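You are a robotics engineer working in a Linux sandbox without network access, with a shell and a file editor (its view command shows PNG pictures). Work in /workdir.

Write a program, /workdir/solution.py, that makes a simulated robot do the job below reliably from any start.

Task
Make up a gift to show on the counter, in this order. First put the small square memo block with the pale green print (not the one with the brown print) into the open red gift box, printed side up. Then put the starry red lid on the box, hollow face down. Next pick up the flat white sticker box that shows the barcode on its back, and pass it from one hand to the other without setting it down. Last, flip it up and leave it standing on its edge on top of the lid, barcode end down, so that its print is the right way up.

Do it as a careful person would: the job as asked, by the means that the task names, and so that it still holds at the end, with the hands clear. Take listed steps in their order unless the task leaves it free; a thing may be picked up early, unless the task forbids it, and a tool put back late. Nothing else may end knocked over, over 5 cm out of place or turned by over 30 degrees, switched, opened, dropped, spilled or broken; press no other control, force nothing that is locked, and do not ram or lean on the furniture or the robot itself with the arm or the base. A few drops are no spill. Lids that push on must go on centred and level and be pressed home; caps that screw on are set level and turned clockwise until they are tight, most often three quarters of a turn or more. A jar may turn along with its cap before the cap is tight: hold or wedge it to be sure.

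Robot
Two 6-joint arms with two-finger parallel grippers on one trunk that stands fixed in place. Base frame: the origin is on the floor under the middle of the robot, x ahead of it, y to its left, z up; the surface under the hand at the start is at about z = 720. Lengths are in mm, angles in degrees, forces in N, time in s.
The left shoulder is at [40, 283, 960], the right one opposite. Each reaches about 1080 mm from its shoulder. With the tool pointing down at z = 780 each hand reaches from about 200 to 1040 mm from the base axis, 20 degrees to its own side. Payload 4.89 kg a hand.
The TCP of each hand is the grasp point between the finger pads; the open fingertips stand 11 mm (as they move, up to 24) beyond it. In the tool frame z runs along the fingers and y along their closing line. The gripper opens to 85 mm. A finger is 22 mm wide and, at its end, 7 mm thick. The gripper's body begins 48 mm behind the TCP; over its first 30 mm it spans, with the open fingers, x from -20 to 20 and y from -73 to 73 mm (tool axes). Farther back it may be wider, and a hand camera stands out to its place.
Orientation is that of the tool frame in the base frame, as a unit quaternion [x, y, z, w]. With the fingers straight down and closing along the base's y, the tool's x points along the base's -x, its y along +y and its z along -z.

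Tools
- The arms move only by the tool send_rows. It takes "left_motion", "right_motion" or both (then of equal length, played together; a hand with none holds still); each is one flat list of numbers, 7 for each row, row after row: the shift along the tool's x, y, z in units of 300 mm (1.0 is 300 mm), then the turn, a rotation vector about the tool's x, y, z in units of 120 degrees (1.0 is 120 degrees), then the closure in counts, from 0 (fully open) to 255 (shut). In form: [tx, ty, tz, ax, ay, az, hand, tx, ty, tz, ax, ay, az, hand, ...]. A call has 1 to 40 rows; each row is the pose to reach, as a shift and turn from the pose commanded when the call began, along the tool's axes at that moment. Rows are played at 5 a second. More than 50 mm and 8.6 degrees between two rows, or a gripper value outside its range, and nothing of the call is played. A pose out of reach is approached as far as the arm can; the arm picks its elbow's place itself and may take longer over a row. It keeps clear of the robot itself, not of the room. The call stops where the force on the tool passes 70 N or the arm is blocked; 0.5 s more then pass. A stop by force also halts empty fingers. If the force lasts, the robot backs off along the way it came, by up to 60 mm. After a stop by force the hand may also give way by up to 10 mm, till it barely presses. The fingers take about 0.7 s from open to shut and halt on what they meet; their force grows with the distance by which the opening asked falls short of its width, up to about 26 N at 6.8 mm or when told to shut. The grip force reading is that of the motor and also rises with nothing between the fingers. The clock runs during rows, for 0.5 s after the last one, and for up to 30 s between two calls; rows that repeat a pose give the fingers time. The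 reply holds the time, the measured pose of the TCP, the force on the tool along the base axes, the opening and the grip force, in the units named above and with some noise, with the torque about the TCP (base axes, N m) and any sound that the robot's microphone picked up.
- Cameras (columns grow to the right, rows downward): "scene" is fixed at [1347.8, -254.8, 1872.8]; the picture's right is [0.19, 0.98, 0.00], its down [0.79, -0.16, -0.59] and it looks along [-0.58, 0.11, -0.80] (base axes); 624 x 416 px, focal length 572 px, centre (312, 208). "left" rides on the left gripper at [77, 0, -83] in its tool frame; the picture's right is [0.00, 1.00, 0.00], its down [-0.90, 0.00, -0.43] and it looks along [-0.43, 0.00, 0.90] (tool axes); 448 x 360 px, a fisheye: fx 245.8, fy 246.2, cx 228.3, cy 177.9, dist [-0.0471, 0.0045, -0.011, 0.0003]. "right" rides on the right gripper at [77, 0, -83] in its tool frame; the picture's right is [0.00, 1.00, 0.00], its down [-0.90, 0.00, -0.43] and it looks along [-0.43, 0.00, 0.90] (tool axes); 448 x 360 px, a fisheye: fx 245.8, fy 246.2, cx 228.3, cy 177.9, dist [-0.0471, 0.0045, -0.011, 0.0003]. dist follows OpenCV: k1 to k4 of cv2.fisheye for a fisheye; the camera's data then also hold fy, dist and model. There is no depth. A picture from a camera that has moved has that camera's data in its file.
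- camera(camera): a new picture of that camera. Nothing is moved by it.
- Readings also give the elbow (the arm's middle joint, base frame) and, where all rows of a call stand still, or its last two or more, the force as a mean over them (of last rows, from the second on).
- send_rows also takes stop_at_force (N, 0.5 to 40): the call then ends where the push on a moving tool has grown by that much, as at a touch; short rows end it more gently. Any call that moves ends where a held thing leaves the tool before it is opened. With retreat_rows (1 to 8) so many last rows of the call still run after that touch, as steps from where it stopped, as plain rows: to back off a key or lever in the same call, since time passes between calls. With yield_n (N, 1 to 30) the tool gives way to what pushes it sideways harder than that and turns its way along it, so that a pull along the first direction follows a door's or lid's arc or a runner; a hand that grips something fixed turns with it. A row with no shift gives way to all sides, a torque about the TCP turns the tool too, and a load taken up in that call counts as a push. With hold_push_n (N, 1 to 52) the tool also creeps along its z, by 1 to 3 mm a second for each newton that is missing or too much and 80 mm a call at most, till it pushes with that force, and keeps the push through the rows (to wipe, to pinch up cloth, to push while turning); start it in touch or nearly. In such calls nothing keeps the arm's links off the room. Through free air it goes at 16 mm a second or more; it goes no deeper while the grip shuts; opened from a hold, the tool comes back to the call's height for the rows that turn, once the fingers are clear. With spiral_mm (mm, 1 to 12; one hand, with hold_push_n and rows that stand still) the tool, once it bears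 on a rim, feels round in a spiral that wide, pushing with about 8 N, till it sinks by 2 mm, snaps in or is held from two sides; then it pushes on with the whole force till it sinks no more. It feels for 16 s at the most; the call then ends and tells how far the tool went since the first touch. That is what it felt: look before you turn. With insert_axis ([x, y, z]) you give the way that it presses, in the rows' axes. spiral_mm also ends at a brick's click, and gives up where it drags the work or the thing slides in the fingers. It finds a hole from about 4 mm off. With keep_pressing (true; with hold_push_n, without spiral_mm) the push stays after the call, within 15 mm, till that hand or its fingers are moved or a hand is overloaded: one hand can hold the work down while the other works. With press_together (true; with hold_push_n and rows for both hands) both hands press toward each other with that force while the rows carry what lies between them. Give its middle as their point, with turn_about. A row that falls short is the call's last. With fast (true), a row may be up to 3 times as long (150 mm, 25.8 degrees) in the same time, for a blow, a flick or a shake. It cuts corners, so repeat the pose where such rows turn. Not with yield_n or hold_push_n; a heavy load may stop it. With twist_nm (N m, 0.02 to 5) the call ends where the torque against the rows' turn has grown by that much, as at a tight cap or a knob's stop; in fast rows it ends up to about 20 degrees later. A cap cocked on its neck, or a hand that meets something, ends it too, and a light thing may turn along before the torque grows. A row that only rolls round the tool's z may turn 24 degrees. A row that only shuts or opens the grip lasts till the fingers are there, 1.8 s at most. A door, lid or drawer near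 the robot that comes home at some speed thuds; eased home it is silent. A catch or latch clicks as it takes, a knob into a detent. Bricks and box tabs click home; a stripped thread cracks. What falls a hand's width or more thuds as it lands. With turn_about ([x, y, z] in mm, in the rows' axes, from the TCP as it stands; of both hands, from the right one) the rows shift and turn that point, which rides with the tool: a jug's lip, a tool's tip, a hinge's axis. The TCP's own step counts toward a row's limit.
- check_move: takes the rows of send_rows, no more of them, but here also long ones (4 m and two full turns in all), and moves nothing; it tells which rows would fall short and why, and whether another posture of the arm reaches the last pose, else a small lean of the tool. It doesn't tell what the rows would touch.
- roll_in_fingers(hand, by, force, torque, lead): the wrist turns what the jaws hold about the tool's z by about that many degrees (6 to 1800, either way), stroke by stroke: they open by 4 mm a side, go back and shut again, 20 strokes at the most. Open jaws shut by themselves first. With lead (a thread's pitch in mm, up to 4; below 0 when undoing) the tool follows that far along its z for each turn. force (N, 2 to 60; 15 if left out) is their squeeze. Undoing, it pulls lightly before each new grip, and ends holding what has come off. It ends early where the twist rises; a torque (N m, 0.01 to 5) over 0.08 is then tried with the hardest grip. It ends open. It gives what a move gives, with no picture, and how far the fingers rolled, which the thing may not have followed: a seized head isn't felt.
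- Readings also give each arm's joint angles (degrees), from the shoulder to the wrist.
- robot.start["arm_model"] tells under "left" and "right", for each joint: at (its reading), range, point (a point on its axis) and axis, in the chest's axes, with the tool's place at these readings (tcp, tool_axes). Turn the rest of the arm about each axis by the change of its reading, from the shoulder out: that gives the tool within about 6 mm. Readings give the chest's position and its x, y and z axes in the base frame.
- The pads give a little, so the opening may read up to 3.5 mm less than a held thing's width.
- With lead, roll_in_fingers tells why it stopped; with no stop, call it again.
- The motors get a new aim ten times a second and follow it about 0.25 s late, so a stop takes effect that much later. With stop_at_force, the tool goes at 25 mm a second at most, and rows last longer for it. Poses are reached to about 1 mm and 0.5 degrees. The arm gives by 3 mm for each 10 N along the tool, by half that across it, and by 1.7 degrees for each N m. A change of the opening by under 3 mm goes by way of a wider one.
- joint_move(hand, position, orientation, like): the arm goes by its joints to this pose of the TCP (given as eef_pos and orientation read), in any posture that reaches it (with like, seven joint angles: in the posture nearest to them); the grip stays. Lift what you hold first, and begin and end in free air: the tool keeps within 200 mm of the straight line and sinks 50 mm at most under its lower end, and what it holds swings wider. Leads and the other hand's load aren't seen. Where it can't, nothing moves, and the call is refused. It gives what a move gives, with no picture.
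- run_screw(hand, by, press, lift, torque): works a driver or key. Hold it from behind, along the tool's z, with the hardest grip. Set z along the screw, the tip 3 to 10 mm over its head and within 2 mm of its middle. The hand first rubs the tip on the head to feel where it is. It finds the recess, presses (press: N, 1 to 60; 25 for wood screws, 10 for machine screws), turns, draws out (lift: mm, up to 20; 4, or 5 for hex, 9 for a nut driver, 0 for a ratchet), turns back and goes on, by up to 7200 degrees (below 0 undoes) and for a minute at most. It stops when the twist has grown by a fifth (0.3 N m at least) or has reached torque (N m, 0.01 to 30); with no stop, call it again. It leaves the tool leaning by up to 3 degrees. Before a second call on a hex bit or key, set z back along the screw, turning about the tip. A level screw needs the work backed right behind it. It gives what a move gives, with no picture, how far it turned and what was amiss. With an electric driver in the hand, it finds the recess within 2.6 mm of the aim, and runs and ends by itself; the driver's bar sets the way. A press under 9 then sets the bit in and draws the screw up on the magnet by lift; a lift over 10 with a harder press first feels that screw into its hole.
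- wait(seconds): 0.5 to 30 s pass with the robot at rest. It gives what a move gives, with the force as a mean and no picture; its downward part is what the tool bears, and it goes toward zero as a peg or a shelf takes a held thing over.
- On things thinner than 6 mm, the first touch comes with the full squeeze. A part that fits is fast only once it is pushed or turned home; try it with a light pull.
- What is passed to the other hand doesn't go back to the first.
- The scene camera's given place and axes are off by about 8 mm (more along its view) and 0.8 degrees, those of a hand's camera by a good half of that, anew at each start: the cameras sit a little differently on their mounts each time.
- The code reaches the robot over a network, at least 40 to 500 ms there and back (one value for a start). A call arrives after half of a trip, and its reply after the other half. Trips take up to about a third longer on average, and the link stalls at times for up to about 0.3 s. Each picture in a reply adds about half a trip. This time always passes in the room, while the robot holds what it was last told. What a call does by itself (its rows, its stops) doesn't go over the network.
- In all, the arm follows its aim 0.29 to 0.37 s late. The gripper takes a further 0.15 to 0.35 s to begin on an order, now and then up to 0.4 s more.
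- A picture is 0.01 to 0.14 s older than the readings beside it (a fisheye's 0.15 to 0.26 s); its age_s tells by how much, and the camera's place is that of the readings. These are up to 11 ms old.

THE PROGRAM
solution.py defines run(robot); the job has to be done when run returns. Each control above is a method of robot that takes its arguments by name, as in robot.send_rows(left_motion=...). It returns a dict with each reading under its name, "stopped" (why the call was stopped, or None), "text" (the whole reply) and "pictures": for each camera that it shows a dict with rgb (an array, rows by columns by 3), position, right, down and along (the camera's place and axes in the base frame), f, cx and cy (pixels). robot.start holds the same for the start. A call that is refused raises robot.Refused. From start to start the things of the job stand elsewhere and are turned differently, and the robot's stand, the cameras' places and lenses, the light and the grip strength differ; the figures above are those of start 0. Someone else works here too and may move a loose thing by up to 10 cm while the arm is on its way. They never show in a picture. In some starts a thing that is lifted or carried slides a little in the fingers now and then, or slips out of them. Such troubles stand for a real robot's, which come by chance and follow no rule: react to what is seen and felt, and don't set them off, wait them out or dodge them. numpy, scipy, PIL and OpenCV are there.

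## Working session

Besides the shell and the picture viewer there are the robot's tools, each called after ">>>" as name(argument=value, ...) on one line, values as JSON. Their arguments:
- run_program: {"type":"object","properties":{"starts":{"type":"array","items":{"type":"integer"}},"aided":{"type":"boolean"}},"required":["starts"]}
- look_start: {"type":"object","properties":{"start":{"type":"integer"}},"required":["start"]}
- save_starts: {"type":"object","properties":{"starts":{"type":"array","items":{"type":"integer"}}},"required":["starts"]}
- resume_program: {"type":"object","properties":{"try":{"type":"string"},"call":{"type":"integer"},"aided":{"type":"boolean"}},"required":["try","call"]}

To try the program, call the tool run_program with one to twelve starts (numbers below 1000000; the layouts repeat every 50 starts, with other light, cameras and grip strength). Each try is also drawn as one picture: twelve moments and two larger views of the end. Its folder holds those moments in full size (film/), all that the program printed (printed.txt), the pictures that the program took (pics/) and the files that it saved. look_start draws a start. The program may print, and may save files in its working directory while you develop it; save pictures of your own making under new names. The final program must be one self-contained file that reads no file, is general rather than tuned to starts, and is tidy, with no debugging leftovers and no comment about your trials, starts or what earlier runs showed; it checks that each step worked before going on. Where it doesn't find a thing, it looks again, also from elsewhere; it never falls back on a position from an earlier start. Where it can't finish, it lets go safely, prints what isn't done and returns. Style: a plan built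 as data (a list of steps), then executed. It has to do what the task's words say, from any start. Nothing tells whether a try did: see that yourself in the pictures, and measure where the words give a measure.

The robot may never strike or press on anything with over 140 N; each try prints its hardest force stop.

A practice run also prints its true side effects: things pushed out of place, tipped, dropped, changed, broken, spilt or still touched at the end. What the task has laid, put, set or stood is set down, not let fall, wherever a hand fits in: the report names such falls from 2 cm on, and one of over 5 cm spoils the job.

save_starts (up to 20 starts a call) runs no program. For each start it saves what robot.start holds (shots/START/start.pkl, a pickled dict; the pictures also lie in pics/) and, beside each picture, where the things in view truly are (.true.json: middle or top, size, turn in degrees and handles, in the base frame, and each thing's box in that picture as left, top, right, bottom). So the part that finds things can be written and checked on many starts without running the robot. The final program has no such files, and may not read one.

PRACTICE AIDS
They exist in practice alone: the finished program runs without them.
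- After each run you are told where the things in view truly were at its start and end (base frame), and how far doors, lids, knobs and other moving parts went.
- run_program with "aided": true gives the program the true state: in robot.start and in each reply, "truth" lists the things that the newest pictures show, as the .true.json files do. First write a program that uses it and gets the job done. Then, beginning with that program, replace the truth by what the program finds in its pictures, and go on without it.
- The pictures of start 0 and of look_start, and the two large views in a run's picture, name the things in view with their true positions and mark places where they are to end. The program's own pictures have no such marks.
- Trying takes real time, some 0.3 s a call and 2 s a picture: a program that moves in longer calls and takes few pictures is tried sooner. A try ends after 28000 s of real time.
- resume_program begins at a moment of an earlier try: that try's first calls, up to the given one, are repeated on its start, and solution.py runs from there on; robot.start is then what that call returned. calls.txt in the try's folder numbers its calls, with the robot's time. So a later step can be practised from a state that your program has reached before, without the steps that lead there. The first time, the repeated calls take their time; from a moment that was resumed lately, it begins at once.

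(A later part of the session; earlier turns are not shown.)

```bash
cd /workdir; cat src/p7_worker.py
```

```text
# -------------------------------------------------------------------------- the worker

HOVER = 110.0
DRAG_FOLLOW = 0.95
# A thing's width between the fingers, and the opening asked for; the sticker box dents easily.
GRIP = {MEMO: (70.0, 58.0), STICKER: (18.0, 14.4)}


class Worker:
    """Keeps track of the things and brings the hands to them.

    `loads` gives, for each hand that holds something, its name and its pose in the tool's frame.
    `lost` names the things that have to be sought before the work goes on.
    """

    def __init__(self, robot):
        self.arms = Arms(robot)
        self.scene = None
        self.loads = {}
        self.lost = set()
        self.surveys = 0
        self.box_nudged = False
        self.lid_home = False
        self.receiver = None

    # What the hands hold.

    def holder(self, name):
        return next((hand for hand, (held, _) in self.loads.items() if held == name), None)

    def load_pose(self, hand):
        return self.arms.tool(hand) @ self.loads[hand][1]

    def tool_for(self, hand, T):
        """The tool's pose that has the hand's load at T."""
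        return T @ inverse(self.loads[hand][1])

    def load_balls(self, hand, tools):
        name, seat = self.loads[hand]
        return moved_balls(tools @ seat, thing_balls(name))

    def obstacle(self, hand):
        """The balls of an arm and of what it holds."""
        loads = [self.load_balls(hand, self.arms.tool(hand))] if hand in self.loads else []
        return np.concatenate([self.arms.balls(hand), *loads])

    def take(self, hand, name, T):
        self.loads[hand] = name, inverse(self.arms.tool(hand)) @ T
        self.scene.things.pop(name, None)

    def leave(self, hand):
        name = self.loads[hand][0]
        self.scene.things[name] = self.load_pose(hand)
        del self.loads[hand]

    def hold_on(self, name):
        """The present hold on a thing."""
        return Holds.of(name, [{hand: (inverse(seat), self.arms.opening(hand))
                                for hand, (held, seat) in self.loads.items() if held == name}])

    def across(self, lid):
        """The lid's axis that runs from the right hand to the left."""
        span = (place(self.arms.tool("left")) - place(self.arms.tool("right"))) @ lid[:3, :3]
        return lid[:3, :3] @ np.round(unit(span * [1, 1, 0]))

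    def squeezing(self):
        """Whether the lid is still between the hands."""
        left, right = (self.load_pose(hand) for hand in HANDS)
        push = (self.arms.force("left") - self.arms.force("right")) / 2
        return abs((place(left) - place(right)) @ self.across(left)) < 4 and push @ self.across(left) > 4

    def gripping(self, hand, name):
        if name == LID:
            return self.squeezing()
        width, asked = GRIP[name]
        return asked + 1.2 < self.arms.opening(hand) < width + 3.5

    def check_grip(self, hand):
        name = self.loads[hand][0]
        if not self.gripping(hand, name):
            raise Trouble(f"the {name} is not in the {hand} hand")

    def grasp(self, hand, name, T):
        self.arms.grip(hand, GRIP[name][1])
        self.arms.stay([hand], 2)
        if not self.gripping(hand, name):
            raise Trouble(f"the {hand} hand missed the {name}")
        self.take(hand, name, T)

    # Moving.

    def route_cost(self, hand, ways, by_joints, opening):
        """How much tighter than its ends a route gets, and its cost in all."""
        scene, beside = self.scene, self.obstacle(OTHER[hand])
        if by_joints and joints(hand, np.array(ways))[:, 2].min() < 1:
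            return NEVER, np.inf
        route = route_through(hand, ways, by_joints, np.linspace(0, 1, 16))
        strain, risk = scene.strain(hand, route, opening, beside=beside), 0.0
        if hand in self.loads:
            balls = self.load_balls(hand, route)
            strain += scene.crowding(balls) + strain_of(room_between(balls, beside))
            centres = carried(inverse(scene.edge), balls[..., :3].mean(axis=-2))
            risk = by_joints + 2 * (centres[:, 0].min() < 5) + centres[:, 2].max() / 100
        swings = np.abs(np.diff(joints(hand, route), axis=0)).max(axis=1)
        worst = max(strain.max() - max(strain[0], strain[-1]), 0) + NEVER * (swings.max() > 45)
        return worst, 5 * worst + strain.mean() + swings.sum() / 400 + risk

    def travel(self, hand, goal, opening=None):
        """Takes the hand to the goal by the freest of several routes."""
        arms, options = self.arms, []
        start, width = arms.tool(hand), max(arms.opening(hand), opening or 0)
        for first, last, by_joints, via in product((0, 80, 180, 300), (0, 80, 180, 300), (0, 1), (0, 1)):
            ways = [start, shifted(start, first * Z), *[PARKED[hand]] * via, shifted(goal, last * Z), goal]
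            options.append((*self.route_cost(hand, ways, by_joints, width), ways, by_joints))
        worst, _, ways, by_joints = min(options, key=lambda option: option[1])
        if worst > TOO_TIGHT:
            self.scene.shunned[hand].append(goal)
            raise Trouble(f"no free way for the {hand} hand")
        if opening is not None:
            arms.asked[hand] = opening
        speeds = (25, 5) if hand in self.loads else (42, 7.5)
        arms.play(paced({hand: route_through(hand, ways, by_joints, FINE)}, *speeds))
        distance, angle = apart(arms.tool(hand), goal)
        if distance > 8 or angle > 4:
            raise Trouble(f"the {hand} hand fell short")
        if hand in self.loads:
            self.check_grip(hand)

    def park(self, *hands):
        for hand in hands:
            if max(apart(self.arms.tool(hand), PARKED[hand])) > 10:
                self.travel(hand, PARKED[hand], JAW)

    def feel_way(self, goals):
        """A slow straight move that should meet nothing; at a touch it goes back."""
        starts = {hand: self.arms.tool(hand) for hand in goals}
        if self.arms.move(goals, 5.0, 2.0, stop_at_force=5):
            self.arms.move_off(starts, 15)
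            raise Trouble("a hand met something on its way")

    def touch_down(self, hand, goal, early):
        """Goes down until the hand or its load bears, at most `early` above the goal."""
        arms, start = self.arms, self.arms.tool(hand)
        touched = (arms.move({hand: shifted(goal, 7 * Z)}, 5.0, 2.0, stop_at_force=4)
                   or arms.move({hand: shifted(goal, -9 * Z)}, 1.5, 1.0, stop_at_force=3))
        if not touched or place(arms.tool(hand))[2] > place(goal)[2] + early:
            arms.move({hand: start}, 15)
            raise Trouble(f"the {hand} hand found no footing where it was expected")

    def withdraw(self, hand, distance=70.0):
        """Draws an empty hand out of where it is, along its fingers or upward."""
        arms, start = self.arms, self.arms.tool(hand)
        ways = [unit(a * Z - b * start[:3, 2]) * distance for a, b in ((0, 1), (1, 1), (1, 0))]
        paths = np.array([shifted(start, np.outer(np.linspace(0.1, 1, 10), way)) for way in ways])
        strains = self.scene.strain(hand, paths, arms.opening(hand), beside=self.obstacle(OTHER[hand]))
        arms.move_off({hand: paths[strains.sum(axis=1).argmin(), -1]}, 12)

    # Looking.

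    def look(self, cameras):
        return self.arms.look(cameras, [self.load_balls(hand, self.arms.tool(hand)) for hand in self.loads])

    def survey_views(self):
        """Pictures from high over the counter, from other places at each call."""
        arms, views = self.arms, []
        offset = turn(Z, 130 * self.surveys) @ [35, 0, 20] * min(self.surveys, 1)
        self.surveys += 1
        arms.asked = dict.fromkeys(HANDS, JAW)
        arms.move({hand: pose([*place(arms.tool(hand))[:2], 1100], arms.tool(hand)[:3, :3]) for hand in HANDS})
        stations = [{hand: pose(m * np.add(position, offset), turn(Z, m[1] * yaw) @ turn(Y, -lean) @ DOWN)
                     for hand, m in MIRROR.items()} for *position, yaw, lean in SURVEY]
        for goals in [*stations, PARKED]:
            paths = {hand: path_by_joints(hand, arms.tool(hand), goals[hand], FINE) for hand in HANDS}
            arms.play(paced(paths, 42, 7.5))
            views += self.look(["scene"] if goals is PARKED else HANDS)
        return views[:-1], views[-1:]

    def go_look(self, hand, T, distance=290.0):
        """Brings the hand's camera to where it faces the broad side of a thing at T."""
        axes = np.array([turn(Z, yaw) @ turn(Y, -lean) @ DOWN
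                         for yaw, lean in product(range(0, 360, 20), (-30, -10, 10, 30, 45))])
        sight = axes @ unit(np.array([-0.2, 0, 1]))
        tools = pose(place(T) - distance * sight - axes @ CAMERA, axes)
        beside = self.obstacle(OTHER[hand])
        rays = place(T) - np.linspace(0.2, 1, 12)[:, None] * distance * sight[:, None]
        hidden = room_between(with_radii(rays, 25.0), self.arms.balls(OTHER[hand])) < 0
        swing = np.abs(joints(hand, tools) - joints(hand, self.arms.tool(hand))).max(axis=-1)
        faults = 4 * (1 - np.abs(sight @ T[:3, 2])) + 3 * hidden + swing / 150
        self.travel(hand, tools[np.argmin(self.scene.strain(hand, tools, JAW, beside=beside) + faults)], JAW)

    def locate(self, name, views, anywhere=False):
        """Updates the thing's pose from these pictures; tells whether they show it."""
        things = self.scene.things
        others = {other: T for other, T in things.items() if other != name and other not in self.lost}
        if anywhere:
            T = search(views, name, beds_after_fall(name, others), others)
        elif name not in self.lost and (fit := fit_thing(views, name, things[name], freedom(things[name]))).sure:
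            T = fit.pose
        else:
            T = search(views, name, [bed_under(name, things[name])], others)
        if T is None:
            return False
        things[name] = T
        self.lost.discard(name)
        return True

    def notice_moves(self, views):
        for name, T in list(self.scene.things.items()):
            if judge(views, name, T).refuted:
                self.locate(name, views)

    def miss(self, name):
        self.lost.add(name)
        raise Trouble(f"the {name} is not where it was")

    def glance(self, name, hands):
        """Looks at a thing again; tells whether it is still about where it was."""
        before, views = self.scene.things[name], self.look([*hands, "scene"])
        seen = self.locate(name, views[:-1])
        self.notice_moves(views)
        if not seen and not self.locate(name, views):
            self.miss(name)
        distance, angle = apart(before, self.scene.things[name])
        return distance < 8 and angle < 5

    def confirm(self, name, hands):
        """Makes sure from close by that a thing has stayed in its place."""
        if judge(self.look(hands), name, self.scene.things[name]).refuted:
            self.miss(name)

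    def find_lost(self):
        """Seeks what is lost, first near where it was, then all over the counter."""
        free = [hand for hand in HANDS if hand not in self.loads]
        for name in list(self.lost):
            views = []
            self.park(*free)
            for hand in free:
                self.go_look(hand, self.scene.things[name], 380)
                views += self.look([hand])
                self.park(hand)
            views += self.look(["scene"])
            self.notice_moves(views)
            if self.locate(name, views):
                continue
            if not self.loads:
                views += self.survey_views()[0]
            if not self.locate(name, views, anywhere=True):
                raise Trouble(f"the {name} is not found")

    def follow_sticker(self, hand):
        """Measures, with the free hand's camera, how the sticker box has slid between the fingers."""
        pinch = pose(place(inverse(self.loads[hand][1])))
        views = self.arms.look([OTHER[hand], "scene"])
        guesses = self.load_pose(hand) @ pinch @ pose(axes=turn(Z, np.arange(-24, 25, 12))) @ inverse(pinch)
        fit = max((fit_thing(views, STICKER, T, FLAT * 0.4, (12, 6, 3, 2)) for T in guesses),
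                  key=lambda fit: fit.support)
        LOG("follow", err(fit.pose, self.load_pose(hand)), fit)
        if not fit.sure and not judge(views[:1], STICKER, fit.pose).sure:
            raise Trouble("the sticker box is not seen in the hand")
        self.take(hand, STICKER, fit.pose)

    # Handling that several steps share.

    def slide(self, move):
        """Draws a thing over the counter with the fingertips pressed on its top."""
        arms, name, things = self.arms, move.holds.name, self.scene.things
        (hand, (grip, opening)), = move.holds.way(move.index).items()
        self.park(OTHER[hand])
        self.travel(hand, backed(things[name] @ grip, HOVER), opening)
        if not self.glance(name, [hand]):
            return
        arms.move({hand: shifted(things[name] @ grip, 25 * Z)}, 20)
        self.touch_down(hand, things[name] @ grip, 8)
        self.confirm(name, [hand])
        way = (place(move.target) - place(things[name])) * [1, 1, 0]
        arms.move({hand: shifted(arms.tool(hand), way / DRAG_FOLLOW)}, 5, hold_push_n=5)
        things[name] = shifted(things[name], way)
        arms.move_off({hand: shifted(arms.tool(hand), 20 * Z)}, 8)
        arms.move({hand: backed(arms.tool(hand), HOVER - 20)}, 25)
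        self.glance(name, [hand])

    def best_place(self, hand, places, faults, opening):
        name, seat = self.loads[hand]
        holds = Holds.of(name, [{hand: (inverse(seat), opening)}])
        table = holds.lifting_strain(self.scene, places) + self.scene.snugness(name, places) + faults
        return best_moves(table, "put", holds, places)[0]

    def let_go(self, hand, opening):
        self.check_grip(hand)
        self.leave(hand)
        self.arms.grip(hand, opening)
        self.withdraw(hand, 95)

    def put_down(self, hand, target):
        """Carries the load to a place on the counter and leaves it there."""
        self.travel(hand, self.tool_for(hand, shifted(target, 50 * Z)))
        self.touch_down(hand, self.tool_for(hand, target), 20)
        name = self.loads[hand][0]
        self.let_go(hand, JAW if name == MEMO else PINCH_OPENING)
        self.scene.things[name] = target

    def put_aside(self, hand):
        """Sets the load down on the open counter."""
        name = self.loads[hand][0]
        spots, opening = (free_spots(self.scene, name, RESTS), JAW) if name == MEMO else (
            spots_at_edge(self.scene), PINCH_OPENING)
        faults = np.linalg.norm(place(spots) - place(self.load_pose(hand)), axis=-1) / 500 + 1 - spots[:, 2, 2]
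        self.put_down(hand, easiest([self.best_place(hand, spots, faults, opening)], f"set the {name} down").target)

    def drop_load(self, hand):
        """Notes that the load has left the hand."""
        name, T = self.loads[hand][0], self.load_pose(hand)
        del self.loads[hand]
        if self.holder(name) is None:
            self.scene.things[name] = lying(name, *place(T)[:2], heading(T))
            self.lost.add(name)

    def recover(self):
        """After trouble: notes what has slipped away, and gets empty hands into the open."""
        arms = self.arms
        for hand in [hand for hand, (name, _) in self.loads.items() if not self.gripping(hand, name)]:
            self.drop_load(hand)
        for hand in HANDS:
            if max(apart(arms.tool(hand), PARKED[hand])) > 10:
                self.scene.shunned[hand].append(arms.tool(hand))
            if hand not in self.loads and place(arms.tool(hand))[2] < 1000:
                arms.grip(hand, min(JAW, arms.opening(hand) + 20))
                self.withdraw(hand)
```

```bash
cd /workdir; cat src/p8_steps.py
```

```text
# ------------------------------------------------------------------------ looking round


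def survey(work):
    work.scene = make_out(*work.survey_views())


def scene_is_known(work):
    return work.scene is not None


# ---------------------------------------------------------------------- the memo block


def pick_up_memo(work):
    scene = work.scene
    places = places_in_box(scene)
    faults = scene.snugness(MEMO, places)
    move = easiest([move for hand in HANDS for move in ways_to(scene, memo_holds(hand), places, faults)],
                   "take the memo block")
    if move.kind == "slide":
        return work.slide(move)
    (hand, (grip, _)), = move.holds.way(move.index).items()
    work.park(OTHER[hand])
    work.travel(hand, backed(scene.things[MEMO] @ grip, HOVER), JAW)
    if work.glance(MEMO, [hand]):
        work.arms.move({hand: backed(scene.things[MEMO] @ grip, 35)}, 20)
        work.feel_way({hand: scene.things[MEMO] @ grip})
        work.grasp(hand, MEMO, scene.things[MEMO])
        work.arms.move({hand: shifted(work.arms.tool(hand), RISE * Z)}, 15)
        work.check_grip(hand)
        if move.kind == "shift":
            work.put_down(hand, move.target)


def pack_memo(work):
    scene, opening = work.scene, SIZE[MEMO][0] + 9
    hand = work.holder(MEMO)
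    if hand is None:
        return pick_up_memo(work)
    move = work.best_place(hand, places_in_box(scene), 0.0, opening)
    if move.strain > 3 * AGAIN:
        return work.put_aside(hand)
    work.travel(hand, work.tool_for(hand, shifted(move.target, (RISE + 10) * Z)))
    if work.glance(BOX, [hand]):
        target = min(places_in_box(scene), key=lambda T: sum(apart(T, move.target)))
        work.arms.move({hand: work.tool_for(hand, shifted(target, RISE * Z))}, 10)
        work.touch_down(hand, work.tool_for(hand, target), 20)
        work.let_go(hand, opening)


def memo_is_packed(work):
    """Whether the memo block is seen to lie in the box with its green print up."""
    things = work.scene.things

    def in_box(T):
        return T is not None and T[2, 2] > 0.9 and distance_to_block(place(T), things[BOX], SIZE[BOX]) < -5

    if not in_box(things.get(MEMO)):
        return False
    hand = min(HANDS, key=lambda hand: np.linalg.norm(place(work.arms.tool(hand)) - place(things[BOX])))
    work.go_look(hand, things[BOX])
    views = work.look([hand])
    work.locate(BOX, views)
    if not in_box(search(views, MEMO, [bed_under(MEMO, places_in_box(work.scene)[0], 110)], {})):
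        work.miss(MEMO)
    del things[MEMO]
    return True


# ----------------------------------------------------------------------------- the lid

SQUEEZE = {"hold_push_n": 16, "press_together": True}
BEARING = 3.5


def lid_route(scene, holds, start, target):
    """The freest way to carry the lid to just over the target: its strain and its corners."""
    options = []
    for height, nearer in product((RISE, RISE + 25, RISE + 60), (0, 60, 130)):
        first, last = (lying(LID, *place(T)[:2], heading(T), COUNTER + height) for T in (start, target))
        ways = [first, shifted(between(first, last, 0.5), -nearer * X), last]
        route = np.concatenate([between(A, B, np.linspace(0, 1, 10)) for A, B in zip(ways, ways[1:])])
        strain = holds.strain(scene, route)[0] + scene.crowding(moved_balls(route, thing_balls(LID)), [LID])
        jump = max(np.abs(np.diff(joints(hand, route @ grips[0]), axis=0)).max() for hand, grips in holds.grips.items())
        options.append((strain.max() + NEVER * (jump > 45) + (height + nearer - RISE) / 150,
                        [*ways, shifted(target, 28 * Z)]))
    return min(options, key=lambda option: option[0])


def held_lid(work):
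    return between(*(work.load_pose(hand) for hand in HANDS), 0.5)


def spread_hands(work, lid, by):
    outward = work.across(lid) * by
    work.arms.move_off({hand: shifted(work.arms.tool(hand), MIRROR[hand][1] * outward) for hand in HANDS}, 3)


def carry_lid(work, target, mm=4.0):
    """Carries the lid between the hands, a few rows at a time, as long as it stays there."""
    while True:
        starts = {hand: work.load_pose(hand) for hand in HANDS}
        distance, angle = np.max([apart(work.arms.tool(hand), work.tool_for(hand, target)) for hand in HANDS], axis=0)
        rows = int(max(distance / mm, angle / 2)) + 2
        shares = np.arange(1, rows + 1)[:10] / rows
        paths = {hand: work.tool_for(hand, between(start, target, shares)) for hand, start in starts.items()}
        work.arms.play(paths, **SQUEEZE)
        if not work.squeezing():
            raise Trouble("the lid slipped from between the hands")
        if max(apart(work.arms.tool(hand), path[-1])[0] for hand, path in paths.items()) > 8:
            raise Trouble("the lid cannot be carried further")
        if rows <= len(shares):
            return


def squeeze_lid(work, way):
    """Takes the lid between the hands; tells whether it was still where it was planned for."""
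    arms, things = work.arms, work.scene.things
    for hand in sorted(HANDS, key=lambda hand: np.linalg.norm(place(arms.tool(hand)) - place(things[LID]))):
        work.travel(hand, shifted(things[LID], RISE * Z) @ way[hand][0], way[hand][1])
    if not work.glance(LID, HANDS):
        return False
    lid = things[LID]
    arms.move({hand: shifted(lid, 30 * Z) @ grip for hand, (grip, _) in way.items()}, 15)
    work.feel_way({hand: lid @ grip for hand, (grip, _) in way.items()})
    work.confirm(LID, HANDS)
    spread_hands(work, lid, 2 - LID_GAP)
    arms.stay(HANDS, 8, **SQUEEZE)
    felt = {hand: shifted(arms.tool(hand) @ inverse(grip), MIRROR[hand][1] * (LID_GAP + 0.5) * work.across(lid))
            for hand, (grip, _) in way.items()}
    LOG("squeezed", [err(T, lid) for T in felt.values()])
    if apart(*felt.values())[0] > 7:
        spread_hands(work, lid, LID_GAP)
        raise Trouble("the lid is not between the hands")
    broad = [T for hand, T in felt.items() if way[hand][1]]
    middle = between(broad[0], broad[-1], 0.5)
    for hand in HANDS:
        work.take(hand, LID, lying(LID, *place(middle)[:2], heading(middle)))
    return True


def follow_lid(work):
    """Measures how far the lid has slid sideways between the hands."""
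    lid = held_lid(work)
    sideways = np.abs(np.cross(Z, work.across(lid) @ lid[:3, :3])).round()
    views = work.arms.look(HANDS)
    fit = fit_thing(views, LID, lid, np.array([*(10 * sideways), 0, 0, 0]), (20, 10, 5, 3))
    LOG("in hand", err(fit.pose, lid), fit)
    if fit.support > 0.5:
        for hand in HANDS:
            work.take(hand, LID, work.load_pose(hand) @ inverse(lid) @ fit.pose)


def lower_lid(work, target, top):
    """Lowers the lid from `top` over the target till it bears; gives that height and the wrench."""
    carry_lid(work, shifted(target, top * Z), 2)
    free = work.arms.wrench(place(target))
    for height in np.arange(top - 3.5, -10, -3.5):
        carry_lid(work, shifted(target, height * Z), 2)
        load = work.arms.wrench(place(target)) - free
        if load[2] > BEARING:
            LOG("lay", height, load.round(1), err(held_lid(work), target))
            return height, load
    raise Trouble("nothing bears the lid")


def release_lid(work, at):
    work.loads.clear()
    work.scene.things[LID] = at
    spread_hands(work, at, LID_GAP + 3)
    work.arms.move_off({hand: shifted(work.arms.tool(hand), RISE * Z) for hand in HANDS}, 15)


def lay_lid(work, target):
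    lower_lid(work, target, 12)
    release_lid(work, target)


def ease_over_rim(work, seat):
    """Lowers the lid onto the box, edging toward the side where it bears on the rim."""
    for _ in range(7):
        height, load = lower_lid(work, seat, SIZE[LID][2] + 4)
        if height < 7:
            return seat
        carry_lid(work, shifted(seat, (SIZE[LID][2] + 4) * Z), 2)
        seat = shifted(seat, 1.7 * unit(np.array([-load[4], load[3], 0])))
    raise Trouble("the lid does not go over the rim")


def bring_lid(work, target):
    for corner in lid_route(work.scene, work.hold_on(LID), held_lid(work), target)[1]:
        carry_lid(work, corner)


def put_lid_aside(work):
    scene = work.scene
    spots = free_spots(scene, LID)
    detours = np.array([apart(held_lid(work), spot) for spot in spots]) @ [1 / 200, 1 / 60]
    moves = best_moves(work.hold_on(LID).lifting_strain(scene, spots) + detours, "put", None, spots, 6)
    for move in moves:
        move.strain += lid_route(scene, work.hold_on(LID), held_lid(work), move.target)[0]
    target = easiest(moves, "set the lid down").target
    bring_lid(work, target)
    lay_lid(work, target)


def seat_lid(work, seat):
    """With the lid held over the box: makes sure that the box is still there, and lays the lid on it."""
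    things = work.scene.things
    follow_lid(work)
    work.notice_moves(work.look(["scene"]))
    if min(sum(apart(T, seat)) for T in seats_on(things[BOX])) > 6:
        raise Trouble("the gift box has been moved")
    release_lid(work, ease_over_rim(work, seat))
    lid = things.pop(LID)
    things[GIFT] = lying(GIFT, *place(lid)[:2], heading(lid))
    del things[BOX]


def nudge_box(work, move):
    """Draws the open box a little way over the counter by one of its walls."""
    arms, things = work.arms, work.scene.things
    (hand, (grip, opening)), = move.holds.way(move.index).items()
    work.park(OTHER[hand])
    work.travel(hand, backed(things[BOX] @ grip, HOVER), opening)
    if work.glance(BOX, [hand]):
        arms.move({hand: backed(things[BOX] @ grip, 35)}, 20)
        work.feel_way({hand: things[BOX] @ grip})
        arms.grip(hand, 0.0)
        work.box_nudged = True
        arms.move({hand: shifted(move.target @ grip, Z)}, 4, 2)
        things[BOX] = move.target
        arms.grip(hand, opening)
        work.withdraw(hand)


def measure_box(work):
    views = []
    for hand in sorted(HANDS, key=lambda hand: -apart(work.arms.tool(hand), PARKED[hand])[0]):
        work.park(OTHER[hand])
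        work.go_look(hand, work.scene.things[BOX], 260)
        views += work.look([hand])
    if not work.locate(BOX, views):
        work.miss(BOX)


def put_lid_on(work):
    scene, holds = work.scene, lid_holds()
    if work.holder(LID):
        return put_lid_aside(work)
    measure_box(work)
    work.park(*HANDS)
    moves = ways_to(scene, holds, seats_on(scene.things[BOX]))
    for move in moves:
        if move.kind != "slide" and move.strain < TOO_TIGHT:
            move.strain += lid_route(scene, move.holds[[move.index]], scene.things[LID], move.target)[0] / 2
    if not work.box_nudged and min(move.strain for move in moves) > AGAIN:
        moves += box_nudges(scene, holds)
    move = easiest(moves, "bring the lid to the box")
    if move.kind == "slide":
        work.slide(move)
    elif move.kind == "nudge":
        nudge_box(work, move)
    elif squeeze_lid(work, move.holds.way(move.index)):
        bring_lid(work, move.target)
        (seat_lid if move.kind == "put" else lay_lid)(work, move.target)


def lid_is_on(work):
    if GIFT not in work.scene.things:
        return False
    work.glance(GIFT, HANDS)
    return True


def press_lid(work):
    scene, arms, gift = work.scene, work.arms, work.scene.things[GIFT]
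    moves = []
    for hand in HANDS:
        holds = top_holds(GIFT, gift, hand)
        tools = gift @ holds.grips[hand]
        swing = np.abs(joints(hand, tools) - joints(hand, arms.tool(hand))).max(axis=-1)
        faults = 3 * (1 + tools[:, 2, 2]) + swing / 300
        moves += best_moves(holds.lifting_strain(scene, gift[None]) + faults[:, None], "press", holds, gift[None])
    move = easiest(moves, "press the lid")
    (hand, (grip, opening)), = move.holds.way(move.index).items()
    work.park(OTHER[hand])
    work.travel(hand, backed(gift @ grip, HOVER), opening)
    if work.glance(GIFT, [hand]):
        goal = scene.things[GIFT] @ grip
        arms.move({hand: shifted(goal, 30 * Z)}, 20)
        work.touch_down(hand, goal, 22)
        arms.stay([hand], 8, hold_push_n=12)
        work.lid_home = abs(place(arms.tool(hand))[2] - place(goal)[2] + 1) < 4
        LOG("proud", place(arms.tool(hand))[2] - place(goal)[2])
        arms.move_off({hand: shifted(arms.tool(hand), 20 * Z)}, 8)
        work.withdraw(hand)


def lid_is_home(work):
    return work.lid_home


# --------------------------------------------------------------------- the sticker box


def pinch_strain(scene, holds, poses):
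    (hand,) = holds.grips
    return np.maximum(holds.lifting_strain(scene, poses), holds.backed(hand, PINCH_APPROACH).strain(scene, poses))


def standing_faults(scene, holds):
    """For each pinch, the strain of the best way to stand the sticker box on the lid with it."""
    (grips,) = holds.grips.values()
    stands, faults = stands_on_lid(scene)
    along, aside, _ = place(grips).T
    lever = (aside / 60) ** 2 + 2 * (np.maximum(along + 55, 0) / 60) ** 2
    return (pinch_strain(scene, holds, stands) + faults).min(axis=1) + lever


def giving_faults(hand, holds):
    """For each pinch, how much it is in the way of the other hand at the box's top end."""
    along, aside, _ = place(holds.grips[hand]).T
    slant = holds.grips[hand][:, 1, 2]
    own_side = MIRROR[hand][1]
    return (along < -50) * (np.maximum(42 - own_side * aside, 0) / 30 + np.maximum(own_side * slant + 0.4, 0))


def ways_to_pinch(scene, receiver):
    """Pinches on the sticker box where it is, and slides that bring it to where it can be pinched."""
    sticker = scene.things[STICKER]
    inside = carried(inverse(scene.edge), place(sticker)[None])[0, 0]
    offsets = np.array([scene.edge[:3, :3] @ [OVER_EDGE - inside, aside, 0] for aside in range(-400, 401, 40)])
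    targets, tight = slid(scene, STICKER, offsets)
    moves, onward = [], []
    for hand in HANDS:
        holds = sticker_holds(hand)
        faults = standing_faults(scene, holds) if hand == receiver else (
            giving_faults(hand, holds) + 4 * AGAIN * (receiver is not None))
        moves += best_moves(pinch_strain(scene, holds, sticker[None]) + faults[:, None], "pinch", holds, sticker[None])
        onward.append((pinch_strain(scene, holds, targets) + faults[:, None]).min(axis=0))
    if not lies_on_counter(STICKER, sticker):
        return moves + slides_off(scene, STICKER)
    faults = np.min(onward, axis=0) + tight + np.linalg.norm(offsets, axis=1) / 150 + AGAIN
    return moves * int(inside < OVER_EDGE + 10) + slides(scene, STICKER, targets, faults)


def pick_up_sticker(work):
    """Slides the sticker box till it stands out over the counter's edge, and pinches it there."""
    scene, arms = work.scene, work.arms
    sticker = scene.things[STICKER]
    move = easiest(ways_to_pinch(scene, work.receiver), "take the sticker box")
    if move.kind == "slide":
        return work.slide(move)
    (hand, (grip, opening)), = move.holds.way(move.index).items()
    work.park(OTHER[hand])
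    work.travel(hand, backed(sticker @ grip, PINCH_APPROACH), opening)
    work.go_look(OTHER[hand], sticker, 330)
    if work.glance(STICKER, [OTHER[hand]]):
        work.park(OTHER[hand])
        arms.move({hand: backed(scene.things[STICKER] @ grip, PINCH_APPROACH - 10)}, 10)
        work.feel_way({hand: scene.things[STICKER] @ grip})
        work.grasp(hand, STICKER, scene.things[STICKER])
        arms.move({hand: shifted(arms.tool(hand), 50 * Z)}, 10)
        work.check_grip(hand)


def sticker_is_held(work):
    return work.holder(STICKER) is not None


def choose_meeting(work, giver, poses):
    """The best of these poses to pass the sticker box at, and the other hand's pinch."""
    scene, taker = work.scene, OTHER[giver]
    offer = inverse(work.loads[giver][1])
    holds = sticker_holds(taker)
    faults = standing_faults(scene, holds) + strain_of(room_between(
        moved_balls(holds.grips[taker], gripper_balls(PINCH_OPENING)), moved_balls(offer, gripper_balls(PINCH_OPENING))))
    usable = np.argsort(faults)[:50]
    pairs = Holds.of(STICKER, [{giver: (offer, PINCH_OPENING), **holds.way(index)} for index in usable])
    own = scene.crowding(moved_balls(poses, thing_balls(STICKER))) + (place(poses)[:, 2] - COUNTER) / 200
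    reach = strain_of(joint_room(joints(taker, poses @ pairs.grips[taker][:, None])) / 25) + faults[usable, None]
    near = np.argsort(own + scene.strain(giver, poses @ offer, PINCH_OPENING) + reach.min(axis=0))[:100]
    poses, own = poses[near], own[near]
    stages = [pairs, *(pairs.backed(hand, PINCH_APPROACH) for hand in HANDS)]
    table = np.max([stage.strain(scene, poses) for stage in stages], axis=0) + reach[:, near] + own
    return easiest(best_moves(table, "pass", pairs, poses), "pass the sticker box")


def pass_sticker(work):
    scene, arms = work.scene, work.arms
    if not sticker_is_held(work):
        return pick_up_sticker(work)
    giver = work.holder(STICKER)
    taker = OTHER[giver]
    rest = UPRIGHT if work.load_pose(giver)[2, 2] > 0 else OVERTURNED
    poses = np.array([scene.edge @ pose([x, y, z], turn(Z, yaw) @ rest) for x, y, z, yaw in product(
        (60, 120, 180, 240), range(-200, 201, 50), (120, 160, 210, 240), range(0, 360, 15))])
    work.park(taker)
    work.travel(giver, work.tool_for(giver, choose_meeting(work, giver, poses).target))
    work.go_look(taker, work.load_pose(giver), 330)
    work.follow_sticker(giver)
    move = choose_meeting(work, giver, work.load_pose(giver)[None])
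    grip, opening = move.holds.way(move.index)[taker]
    work.travel(taker, backed(move.target @ grip, PINCH_APPROACH), opening)
    work.check_grip(giver)
    work.feel_way({taker: move.target @ grip})
    work.grasp(taker, STICKER, work.load_pose(giver))
    work.receiver = taker
    del work.loads[giver]
    arms.grip(giver, opening)
    arms.move_off({giver: backed(arms.tool(giver), PINCH_APPROACH)}, 12)


def sticker_is_passed(work):
    return work.receiver is not None


def stand_sticker(work):
    scene, hand = work.scene, work.receiver
    if work.holder(STICKER) != hand:
        return pass_sticker(work)
    other = OTHER[hand]
    work.park(other)
    move = work.best_place(hand, *stands_on_lid(scene), PINCH_OPENING)
    if move.strain > TOO_TIGHT:
        return work.put_aside(hand)
    work.travel(hand, work.tool_for(hand, shifted(move.target, 45 * Z)))
    work.go_look(other, move.target, 340)
    if work.glance(GIFT, [other]):
        target = min(stands_on_lid(scene)[0], key=lambda T: apart(T, move.target)[1])
        work.follow_sticker(hand)
        work.arms.move({hand: work.tool_for(hand, shifted(target, 35 * Z))}, 8, 3)
        work.touch_down(hand, work.tool_for(hand, target), 20)
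        work.confirm(GIFT, [other])
        work.let_go(hand, PINCH_OPENING)
        scene.things[STICKER] = target


def sticker_stands(work):
    """Whether the sticker box is seen to stand on the lid with its barcode end down."""
    things = work.scene.things

    def in_place(T):
        return T is not None and T[2, 0] < -0.99 and apart(T, stands_on_lid(work.scene)[0][0])[0] < 20

    if not in_place(things.get(STICKER)):
        return False
    work.park(work.receiver)
    work.go_look(OTHER[work.receiver], things[STICKER], 340)
    views = work.look(CAMERAS)
    fit = fit_thing(views, STICKER, things[STICKER], freedom(things[STICKER]))
    LOG("stands", err(fit.pose, things[STICKER]), fit, err(as_printed(views, STICKER, fit.pose), fit.pose) if as_printed(views, STICKER, fit.pose) is not None else None)
    if not (fit.sure and in_place(as_printed(views, STICKER, fit.pose))):
        work.miss(STICKER)
    return True


# ---------------------------------------------------------------------------- the plan


def clear_hands(work):
    """Sets down whatever is still held, and takes the hands away."""
    if work.holder(LID):
        put_lid_aside(work)
    for hand in list(work.loads):
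        work.put_aside(hand)
    work.park(*HANDS)


def hands_are_clear(work):
    return all(apart(work.arms.tool(hand), PARKED[hand])[0] < 20 for hand in HANDS)


@dataclass
class Step:
    """`act` is gone through, `goes` times at most, until `done` holds."""

    title: str
    act: Callable
    done: Callable
    goes: int


PLAN = [
    Step("find the things on the counter", survey, scene_is_known, 3),
    Step("put the memo block into the gift box", pack_memo, memo_is_packed, 14),
    Step("put the lid on the gift box", put_lid_on, lid_is_on, 10),
    Step("press the lid home", press_lid, lid_is_home, 4),
    Step("pick up the sticker box", pick_up_sticker, sticker_is_held, 10),
    Step("pass the sticker box to the other hand", pass_sticker, sticker_is_passed, 10),
    Step("stand the sticker box on the lid", stand_sticker, sticker_stands, 10),
    Step("take the hands away", clear_hands, hands_are_clear, 4),
]


def carry_out(step, work, troubles):
    troubled = False
    for _ in range(step.goes):
        try:
            if work.scene:
                if troubled:
                    work.recover()
                work.find_lost()
                if troubled and step.done(work):
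                    return True
            troubled = False
            step.act(work)
            if step.done(work):
                return True
        except troubles as trouble:
            print(f"{step.title}: {trouble}")
            troubled = True
    return False


def run(robot):
    work, troubles = Worker(robot), (Trouble, robot.Refused)
    for index, step in enumerate(PLAN):
        if not carry_out(step, work, troubles):
            if work.scene:
                work.lost.clear()
                carry_out(PLAN[-1], work, troubles)
            print("Not done:", "; ".join(step.title for step in PLAN[index:-1] or PLAN[-1:]))
            return
        for spots in work.scene.shunned.values():
            spots.clear()
    print("The gift is made up.")
```

```bash
cd /workdir; cat dev/dbg.py dev/mock.py dev/off.py dev/sm.py dev/ed.py
```

```text
# ---- development logging
import time as _time, traceback as _tb
import pickle as _pk
_p = open('pics.pkl', 'wb'); _g = open('rows.txt', 'w')
_f = open('log.txt', 'w'); _W = []; _t0 = _time.time()
def _fmt(a):
    if isinstance(a, Fit): return f"fit(s={a.support:.2f},f={a.firmness},n={a.sought})"
    if isinstance(a, np.ndarray) and a.shape == (4, 4): return f"[{place(a).round(1).tolist()} h{heading(a):.1f} z{a[:3,2].round(2).tolist()}]"
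    if isinstance(a, np.ndarray): return str(a.round(2).tolist()) if a.size < 10 else 'arr'
    if isinstance(a, Move): return f"Move({a.strain:.2f},{a.kind},{a.holds.name},{ {h:(_fmt(g),float(o)) for h,(g,o) in a.holds.way(a.index).items()} },{_fmt(a.target)})"
    if isinstance(a, dict): return '{' + ','.join(f"{k}:{_fmt(v)}" for k, v in a.items()) + '}'
    if isinstance(a, (list, tuple)): return '[' + ','.join(_fmt(v) for v in a[:6]) + ']'
    if isinstance(a, float): return f"{a:.2f}"
    if isinstance(a, (View,)): return a.camera
    if isinstance(a, (Worker, Scene, Arms, Holds)): return ''
    return str(a)
def LOG(*a):
    w = _W[0] if _W else None
    _f.write(f"{w.arms.reading['time'] if w else 0:6.1f} #{w.arms.robot.n if w else 0} r{_time.time()-_t0:.0f} " + ' '.join(_fmt(x) for x in a) + '\n'); _f.flush()
def err(A, B):
    D = inverse(B) @ A
    return np.concatenate([place(D), Rotation.from_matrix(D[:3, :3]).as_rotvec(degrees=True)]).round(1)
def _wrap(owner, name):
    f = owner[name] if isinstance(owner, dict) else getattr(owner, name)
    def g(*a, **k):
        try: r = f(*a, **k)
        except Trouble as e:
            LOG('!!', name, *a, '->', e); raise
        LOG(name, *(a if name not in ('easiest',) else a[1:]), '->', r, *([a[0].scene.things[a[1]]] if name == 'locate' else []))
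        return r
    if isinstance(owner, dict): owner[name] = g
    else: setattr(owner, name, g)
for _n in ('travel', 'touch_down', 'locate', 'glance', 'follow_sticker', 'recover', 'grasp', 'feel_way', 'slide', 'confirm', 'find_lost'): _wrap(Worker, _n)
for _n in ('easiest', 'nudge_box', 'put_lid_aside'): _wrap(globals(), _n)
class _Robot:
    def __init__(s, r): s.r, s.n, s.start, s.Refused = r, 0, r.start, r.Refused
    def __getattr__(s, k):
        def f(**kw):
            s.n += 1; r = getattr(s.r, k)(**kw)
            if k == 'camera':
                _pk.dump((s.n, kw['camera'], r['pictures'][kw['camera']], r.get('truth'), _W[0].arms.reading['time'], {c: m.copy() for c, m in _W[0].arms.mounts.items()}, {h: (_W[0].arms.tool(h), _W[0].arms.opening(h)) for h in HANDS}, dict(_W[0].loads), dict(_W[0].scene.things) if _W[0].scene else None), _p); _p.flush()
            else:
                _g.write(f"#{s.n} {r['time']} {k} { {a: (len(b) // 7 if 'motion' in a else b) for a, b in kw.items()} } " + ' | '.join(f"{r[h + '_eef_pos']} F{r[h + '_contact_force']} M{r[h + '_moment']} w{r[h + '_gripper_width']} g{r[h + '_gripper_force']} q{r[h + '_joint angles']}" for h in HANDS) + f" {r.get('stopped') or ''}\n"); _g.flush()
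            if r.get('stopped') and 'as was asked' not in r['stopped']: LOG('STOP', r['stopped'])
            if 'heard' in r.get('text', ''): LOG('SOUND', r['text'].split('heard')[-1][:60].strip())
            if r.get('truth') and k == 'camera':
                LOG('   truth', kw['camera'], '; '.join(f"{t['name'][-11:]} {t['centre']} {t.get('yaw')} {t.get('tilt')}" for t in r['truth'] if 'centre' in t and any(x in t['name'] for x in ('memo', 'gift box', 'sticker')) and t.get('size')))
            return r
        return f
_init = Worker.__init__
def _winit(s, robot): _init(s, robot); _W[:] = [s]
Worker.__init__ = _winit
_carry_out = carry_out
def carry_out(step, work, troubles):
    LOG('=====', step.title, work.scene.things if work.scene else '')
    return _carry_out(step, work, troubles)
_run = run
_mo = make_out
def make_out(*a):
    S = _mo(*a); _pk.dump((S.things, S.edge, S.clutter.origin, np.float16(S.clutter.field)), open('scene.pkl', 'wb')); return S
def run(robot):
    try: _run(_Robot(robot))
    except Exception:
        _f.write(_tb.format_exc()); _f.flush(); raise
exec(open('/workdir/dev/off.py').read())
import os
np.set_printoptions(suppress=True,linewidth=200,precision=1)
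VERB=os.environ.get('V')
def LOG(*a): pass
def err(*a): pass
def rand_layout(seed):
    rng=np.random.default_rng(seed);o=np.r_[rng.choice([-50,0,50],2),0]
    tr={STICKER:shifted(lying(STICKER,641,230,0),o)}
    blocks=[(shifted(lying(LID,910,-370,-93),o),[200,140,70]),(shifted(lying(LID,965,375,0),o),[111,58,270]),(shifted(lying(LID,855,370,0),o),[60,90,30]),(shifted(lying(LID,1078,-230,0),o),[70,70,22])]
    for n,lo,hi in ((BOX,(610,-140),(880,130)),(LID,(630,-450),(860,-140)),(MEMO,(740,-220),(980,150))):
        while True:
            T=shifted(lying(n,*rng.uniform(lo,hi),rng.uniform(0,360)),o)
            p=moved_balls(T,thing_balls(n) if n!=BOX else thing_balls(LID))[:,:3]*[1,1,0]+[0,0,730]
            if all(distance_to_block(p,B,s).min()>32 for B,s in blocks+[(t,SIZE[k]) for k,t in tr.items()]) and p[:,0].min()>575+o[0]: break
        tr[n]=T
    return tr
class Rob:
    class Refused(Exception): pass
    start={}
def simulate(s):
    S=layout(s) if s<30 else layout(rand_layout(s),s%12)
    o=np.round((place(S.things[STICKER])-[641,230,729])/50)*50
    true=[(pose(np.add(c,o),turn(Z,y)),sz) for c,sz,y in (((910,-370,755),(200,140,70),-93),((965,375,855),(111,58,270),0),((730,665,835),(430,300,240),90),((855,370,736),(60,90,32),0),((1078,-230,731),(70,70,22),0))]
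    if os.environ.get('MOVE'):
        rng=np.random.default_rng(s)
        while True:
            T=shifted(S.things[STICKER],turn(Z,rng.uniform(0,360))@X*rng.uniform(40,100))@pose(axes=turn(Z,rng.uniform(-1,1)*float(os.environ['MOVE'])))
            if S.snugness(STICKER,shifted(T,10*Z))<.1 and place(T)[0]>place(S.edge)[0]+70: S.things[STICKER]=T;break
    st=dict(T={h:PARKED[h] for h in HANDS},w={h:85. for h in HANDS},rows=0,clut=1e9,arm=1e9,joint=1e9,cnt=1e9,acts=[])
    Arms.tool=lambda a,h:st['T'][h];Arms.opening=lambda a,h:st['w'][h]
    def play(a,paths,**k):
        n=len(next(iter(paths.values())));st['rows']+=n+3
        B={}
        for h in HANDS:
            P=paths.get(h,np.repeat(st['T'][h][None],n,0))
            if h in paths:
                w=a.asked[h];st['w'][h]=70 if w==58 else 18 if w==14.4 else w
                prev=np.concatenate([st['T'][h][None],P[:-1]]);d=np.array([apart(x,y) for x,y in zip(prev,P)]).max(0)
                if d[0]>50 or d[1]>8.6: st['acts'].append(f'BIGROW{d}')
            q=joints(h,P);B[h]=body_balls(h,q,np.full(n,st['w'][h]));st['joint']=min(st['joint'],joint_room(q).min())
            st['clut']=min(st['clut'],min((distance_to_block(B[h][...,:3],*b)-B[h][...,3]).min() for b in true))
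            st['cnt']=min(st['cnt'],(distance_to_block(B[h][:,32:,:3],nudged(S.edge,[500,0,-500,0,0,0]),[1000,3000,1000])-B[h][:,32:,3]).min())
            st['T'][h]=P[-1]
            if VERB and h in paths:
                D=np.array([distance_to_block(B[h][...,:3],*b)-B[h][...,3] for b in true]);i=np.unravel_index(D.argmin(),D.shape)
                if D.min()<8: print('   clutter',h,D.min().round(),np.array(i),n,B[h][i[1:]],S.clutter.distance(B[h][i[1:]][None,:3])-B[h][i[1:]][3],place(P[0]),place(P[-1]))
                c=(distance_to_block(B[h][:,32:,:3],nudged(S.edge,[500,0,-500,0,0,0]),[1000,3000,1000])-B[h][:,32:,3]).min(-1)
                if c.min()<12 or joint_room(q).min()<5: print('   tight',h,c.argmin(),n,c.min().round(),joint_room(q).argmin(),q[joint_room(q).argmin()],place(P[0]),place(P[-1]))
        st['arm']=min(st['arm'],room_between(B['left'],B['right']).min())
        return False
    Arms.play=play;Arms.look=lambda a,c,cover=():[None]*len(c)
    Arms.wrench=lambda a,about:np.array([0,0,10.*(place(held_lid(W))[2]<about[2]-1),0,0,0])
    def td(w,h,goal,early): w.arms.move({h:goal},4)
    Worker.touch_down=td;Worker.squeezing=lambda w:True
    g=globals();g['fit_thing']=lambda v,n,T,*a,**k:Fit(T,1,50,100);g['judge']=lambda v,n,T:Fit(T,1,50,100)
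    g['search']=lambda v,n,*a,**k:S.things[n];g['as_printed']=lambda v,n,T:T;Worker.follow_sticker=lambda w,h:None
    def ez(moves,what):
        m=_ez(moves,what);st['acts'].append(f"{m.holds.name[:3]}-{m.kind}{''.join(h[0] for h in m.holds.grips) if len(m.holds.grips)==1 else ''}{'N' if any(o[m.index]==0 for o in m.holds.openings.values()) else ''}:{m.strain:.1f}")
        if VERB: print(what,m.strain,m.kind,{h:(place(g),g[:3,2].round(2),g[:3,0].round(2)) for h,(g,o) in m.holds.way(m.index).items()},place(m.target),heading(m.target))
        return m
    g['easiest']=ez
    W=Worker(Rob);W.scene=S;t=time.time();ok=True
    for step in PLAN[1:]:
        if not carry_out(step,W,(Trouble,)): ok=False;break
        for v in S.shunned.values(): v.clear()
    print(s,'OK' if ok else 'FAIL',f"t{st['rows']/5:.0f} cpu{time.time()-t:.0f} clut{st['clut']:.0f} cnt{st['cnt']:.0f} arm{st['arm']:.1f} jnt{st['joint']:.0f}",' '.join(st['acts']),flush=True)
_ez=easiest
if __name__=='__main__':
    for a in sys.argv[1:]:
        for s in (range(*map(int,a.split(':'))) if ':' in a else [int(a)]): simulate(s)
import sys,time,pickle,glob,json,re
exec(''.join(open(f).read() for f in sorted(glob.glob('/workdir/src/p*.py'))))
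TN={MEMO:'memo block',BOX:'red gift box',LID:'gift box lid',STICKER:'winter sticker box'}
def truth_of(s):
    txt=open('/workdir/dev/tab.txt').read();blk=re.split(r'\n(?=\d+ cam)',txt)[s%50];out={}
    for n,t in TN.items():
        m=re.search(r'  '+t+r' \[(.*?)\] \[.*?\] (\S+)',blk);c=eval('['+m[1]+']');out[n]=lying(n,c[0],c[1],float(m[2])+(90 if n==STICKER else 0))
    return out
def views_of(path):
    D=pickle.load(open(path,'rb'));mounts={c:np.zeros(6) for c in CAMERAS};V=[]
    for cam,lens,clear in D['raw']:
        v=View(cam,lens,mounts,np.zeros((0,4)));v.clear=np.float32(clear);V.append(v)
    return V
def err(n,T,t): return np.round([*(place(T)-place(t))[:2],wrapped(heading(T)-heading(t),{MEMO:90,STICKER:360}.get(n,180))],1).tolist()
def draw(S,extra=()):
    C=S.clutter;h=((C.field<0)*(np.arange(C.field.shape[2])+1)).max(-1)
    im=cv2.applyColorMap((np.sqrt(h/43)*255).astype(np.uint8),cv2.COLORMAP_JET);im[h==0]=255;im=cv2.resize(im,None,fx=2.5,fy=2.5,interpolation=0)
    def rect(T,size,col):
        p=carried(T,np.array([[1,1,0],[1,-1,0],[-1,-1,0],[-1,1,0]])*np.array(size)/2);cv2.polylines(im,[np.int32(((p[:,:2]-C.origin[:2])/7+.5)*2.5)[:,::-1].copy()],True,col,1)
    for n,T in S.things.items(): rect(T,SIZE[n],(0,0,0))
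    o=np.round((place(S.things[STICKER])[:2]-[641,230])/50)*50
    for c,sz,y in (((910,-370),(200,140,0),-93),((965,375),(111,58,0),0),((730,665),(430,300,0),90),((855,370),(60,90,0),0)): rect(pose([*(o+c),0],turn(Z,y)),sz,(255,0,255))
    for T,sz,col in extra: rect(T,sz,col)
    return im
def sheet(tiles,cols=4):
    tiles=list(tiles)
    while len(tiles)%cols: tiles.append(tiles[0]*0)
    cv2.imwrite('/workdir/dev/v.png',np.vstack([np.hstack(tiles[i:i+cols]) for i in range(0,len(tiles),cols)]))
def scene_of(s):
    things,edge,origin,field=pickle.load(open(f'/workdir/dev/scenes/{s}.pkl','rb'));C=Clutter.__new__(Clutter);C.origin,C.field=origin,np.float32(field)
    return Scene(things,edge,C)
def layout(s,base=None):
    tr=truth_of(s) if isinstance(s,int) else s
    if s==11: tr[MEMO]=lying(MEMO,814,-154,-38)
    b=base if base is not None else (s if isinstance(s,int) and s<12 else 1)
    S=scene_of(b);d=np.round((place(tr[STICKER])-place(S.things[STICKER]))/50)*50
    S.clutter.origin=S.clutter.origin+d;S.edge=shifted(S.edge,d*[1,0,0]);S.things=tr
    return S
def pics(run):
    f=open(f'/workdir/runs/{run}/pics.pkl','rb');out={}
    while True:
        try: t=pickle.load(f)
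        except EOFError: return out
        out[t[0]]=dict(zip('n cam pic truth time mounts tools loads things'.split(),t))
def run_scene(run):
    things,edge,origin,field=pickle.load(open(f'/workdir/runs/{run}/scene.pkl','rb'));C=Clutter.__new__(Clutter);C.origin,C.field=origin,np.float32(field)
    return Scene(things,edge,C)
def view_of(p,loads=True):
    cover=[body_balls(h,joints(h,T),w) for h,(T,w) in p['tools'].items()]
    if loads: cover+=[moved_balls(p['tools'][h][0]@s,thing_balls(n)) for h,(n,s) in p['loads'].items()]
    return View(p['cam'],p['pic'],p['mounts'],np.concatenate(cover))
def qs(run,n):
    l=[l for l in open(f'/workdir/runs/{run}/rows.txt') if l.startswith(f'#{n} ')][0]
    return {h:np.delete(np.array(eval(x)),2) for h,x in zip(HANDS,re.findall(r' q(\[.*?\])',l))}
def overlay(v,name,T,col=(0,255,0),im=None,scale=2):
    im=cv2.resize(np.uint8(v.rgb[...,::-1]*(0.6+0.4*v.clear[...,None])),None,fx=scale,fy=scale) if im is None else im
    c=np.array(list(product((-.5,.5),repeat=3)))*SIZE[name]
    for a in c:
        for b in c:
            if (a!=b).sum()==1: cv2.polylines(im,[np.int32((v.project(carried(T,np.linspace(a,b,12)))+.5)*scale)],False,col,1)
    return im
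import sys,re,glob,numpy as np
for d in sys.argv[1:]:
    print('==',d);last={};out=[]
    for l in open(d+'/log.txt'):
        p=l.split();n=p[1] if len(p)>1 else ''
        if 'truth' in l:
            for m in re.finditer(r'([a-z ]+) \[([-\d., ]+)\] (\S+) (\S+?)(;|$)',l.split(p[4],1)[1]):
                c=np.array(eval(m[2]));k=m[1].strip()
                if 'memo' in k and m[3]=='-86.0' and c[0]>1020: continue
                if k in last and np.linalg.norm(c-last[k])>5 and c[2]<745 and last[k][2]<745 or k in last and k.endswith('gift box') and np.linalg.norm(c-last[k])>4: out.append(f'{n} MOVED {k} {(c-last[k]).round().tolist()} y{m[3]} t{m[4]}')
                last[k]=c
        elif 'STOP' in l and out and out[-1].startswith('proud'): pass
        elif re.search(r'!!|STOP|SOUND|Traceback|Error',l): out.append(n+' '+re.sub(r'[\[{].*[\]}]','',' '.join(p[3:]))[:110])
        elif re.search(r' (squeezed|in hand|rim|lay|proud|follow|stands) ',l):
            t=re.sub(r'(?<=\d)\.0\b','',' '.join(p[3:])).replace(', ',' ').replace('-0 ','0 ')
            if p[3] in('rim','lay'): t=' '.join(t.split()[:4])
            if p[3]=='stands': t=t.split('[fit')[0]
            if p[3]=='squeezed': t='sq '+' '.join(re.findall(r'\[(-?[\d.]+ -?[\d.]+)',t))
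            out.append(t.replace('fit',''))
        elif 'easiest' in l and 'Move' in l: m=re.search(r'Move\(([\d.]+),(\w+),(\w\w\w)',l);out.append(f'<{m[3]} {m[2]} {m[1][:-1]}>')
    print(' | '.join(out))
def sub(f, a, b, n=1):
    p = f'/workdir/src/{f}'; import glob; p = glob.glob(p + '*')[0]; s = open(p).read()
    assert s.count(a) >= 1 and (n == 0 or s.count(a) == n), (f, s.count(a), a)
    open(p, 'w').write(s.replace(a, b))
def span(f, a, z, b):
    import glob; p = glob.glob(f'/workdir/src/{f}*')[0]; s = open(p).read()
    assert s.count(a) == 1, (f, s.count(a), a); i = s.index(a); j = s.index(z, i) if z else len(s)
    open(p, 'w').write(s[:i] + b + s[j:])
```

```bash
cd /workdir; export OMP_NUM_THREADS=1 OPENBLAS_NUM_THREADS=1; nproc; V=1 python dev/mock.py 2 2>&1 | cut -c1-330; python dev/sm.py runs/014_start2
```

```text
1
take the memo block 0.6421525987045922 put {'left': (array([0. , 0. , 9.3]), array([ 0.,  0., -1.]), array([-1.,  0.,  0.]))} [887. 171. 733.] -41.00000000000001
bring the lid to the box 5.947777777777778 nudge {'left': (array([74.,  0., 34.]), array([ 0.,  0., -1.]), array([-0., -1.,  0.]))} [860.1 144.1 750. ] -141.0
bring the lid to the box 4.473134012246521 slide {'left': (array([ 0.,  0., 29.]), array([ 0.,  0., -1.]), array([ 0.3, -1. ,  0. ]))} [ 709. -109.  730.] -105.00000000000001
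put the lid on the gift box: no way to bring the lid to the box
put the lid on the gift box: no way to bring the lid to the box
put the lid on the gift box: no way to bring the lid to the box
put the lid on the gift box: no way to bring the lid to the box
put the lid on the gift box: no way to bring the lid to the box
put the lid on the gift box: no way to bring the lid to the box
put the lid on the gift box: no way to bring the lid to the box
put the lid on the gift box: no way to bring the lid to the box
2 FAIL t250 cpu122 clut118 cnt85 arm7.1 jnt14 mem-putl:0.6 gif-nudgel:5.9 lid-slidel:4.5
== runs/014_start2
<mem put 0.6> | <gif nudge 4.1> | #72 MOVED memo block [0.0, -36.0, 0.0] y68.0 t0 | #72 MOVED ed gift box [0.0, -37.0, 0.0] y-101.0 t0 | <lid put 3.2> | sq 2.1 -0.5 -0.5 -0.2 | in hand [0 0 0 0 0 -0] (s=0.86,f=22,n=84) [0.4 0.6 0.1 -1.5 0.3 0.1] (s=0.91,f=21,n=85) | rim [-0.1 -0.1 -0.1 | lay [-0.3 0.2 3.1 | lay [-0.9 -0.4 10.7 | <clo press 0.0> | proud -2.27 | <sti slide 3.7> | #151 MOVED sticker box [-60.0, 40.0, 0.0] y-90.0 t90 | <sti pinch 0.2> | <sti pass 1.0> | <sti pass 1.0> | <sti put 0.0> | stands [1 0.3 0.5 1.5 0.2 -0] (s=0.87,f=75,n=210) 
```

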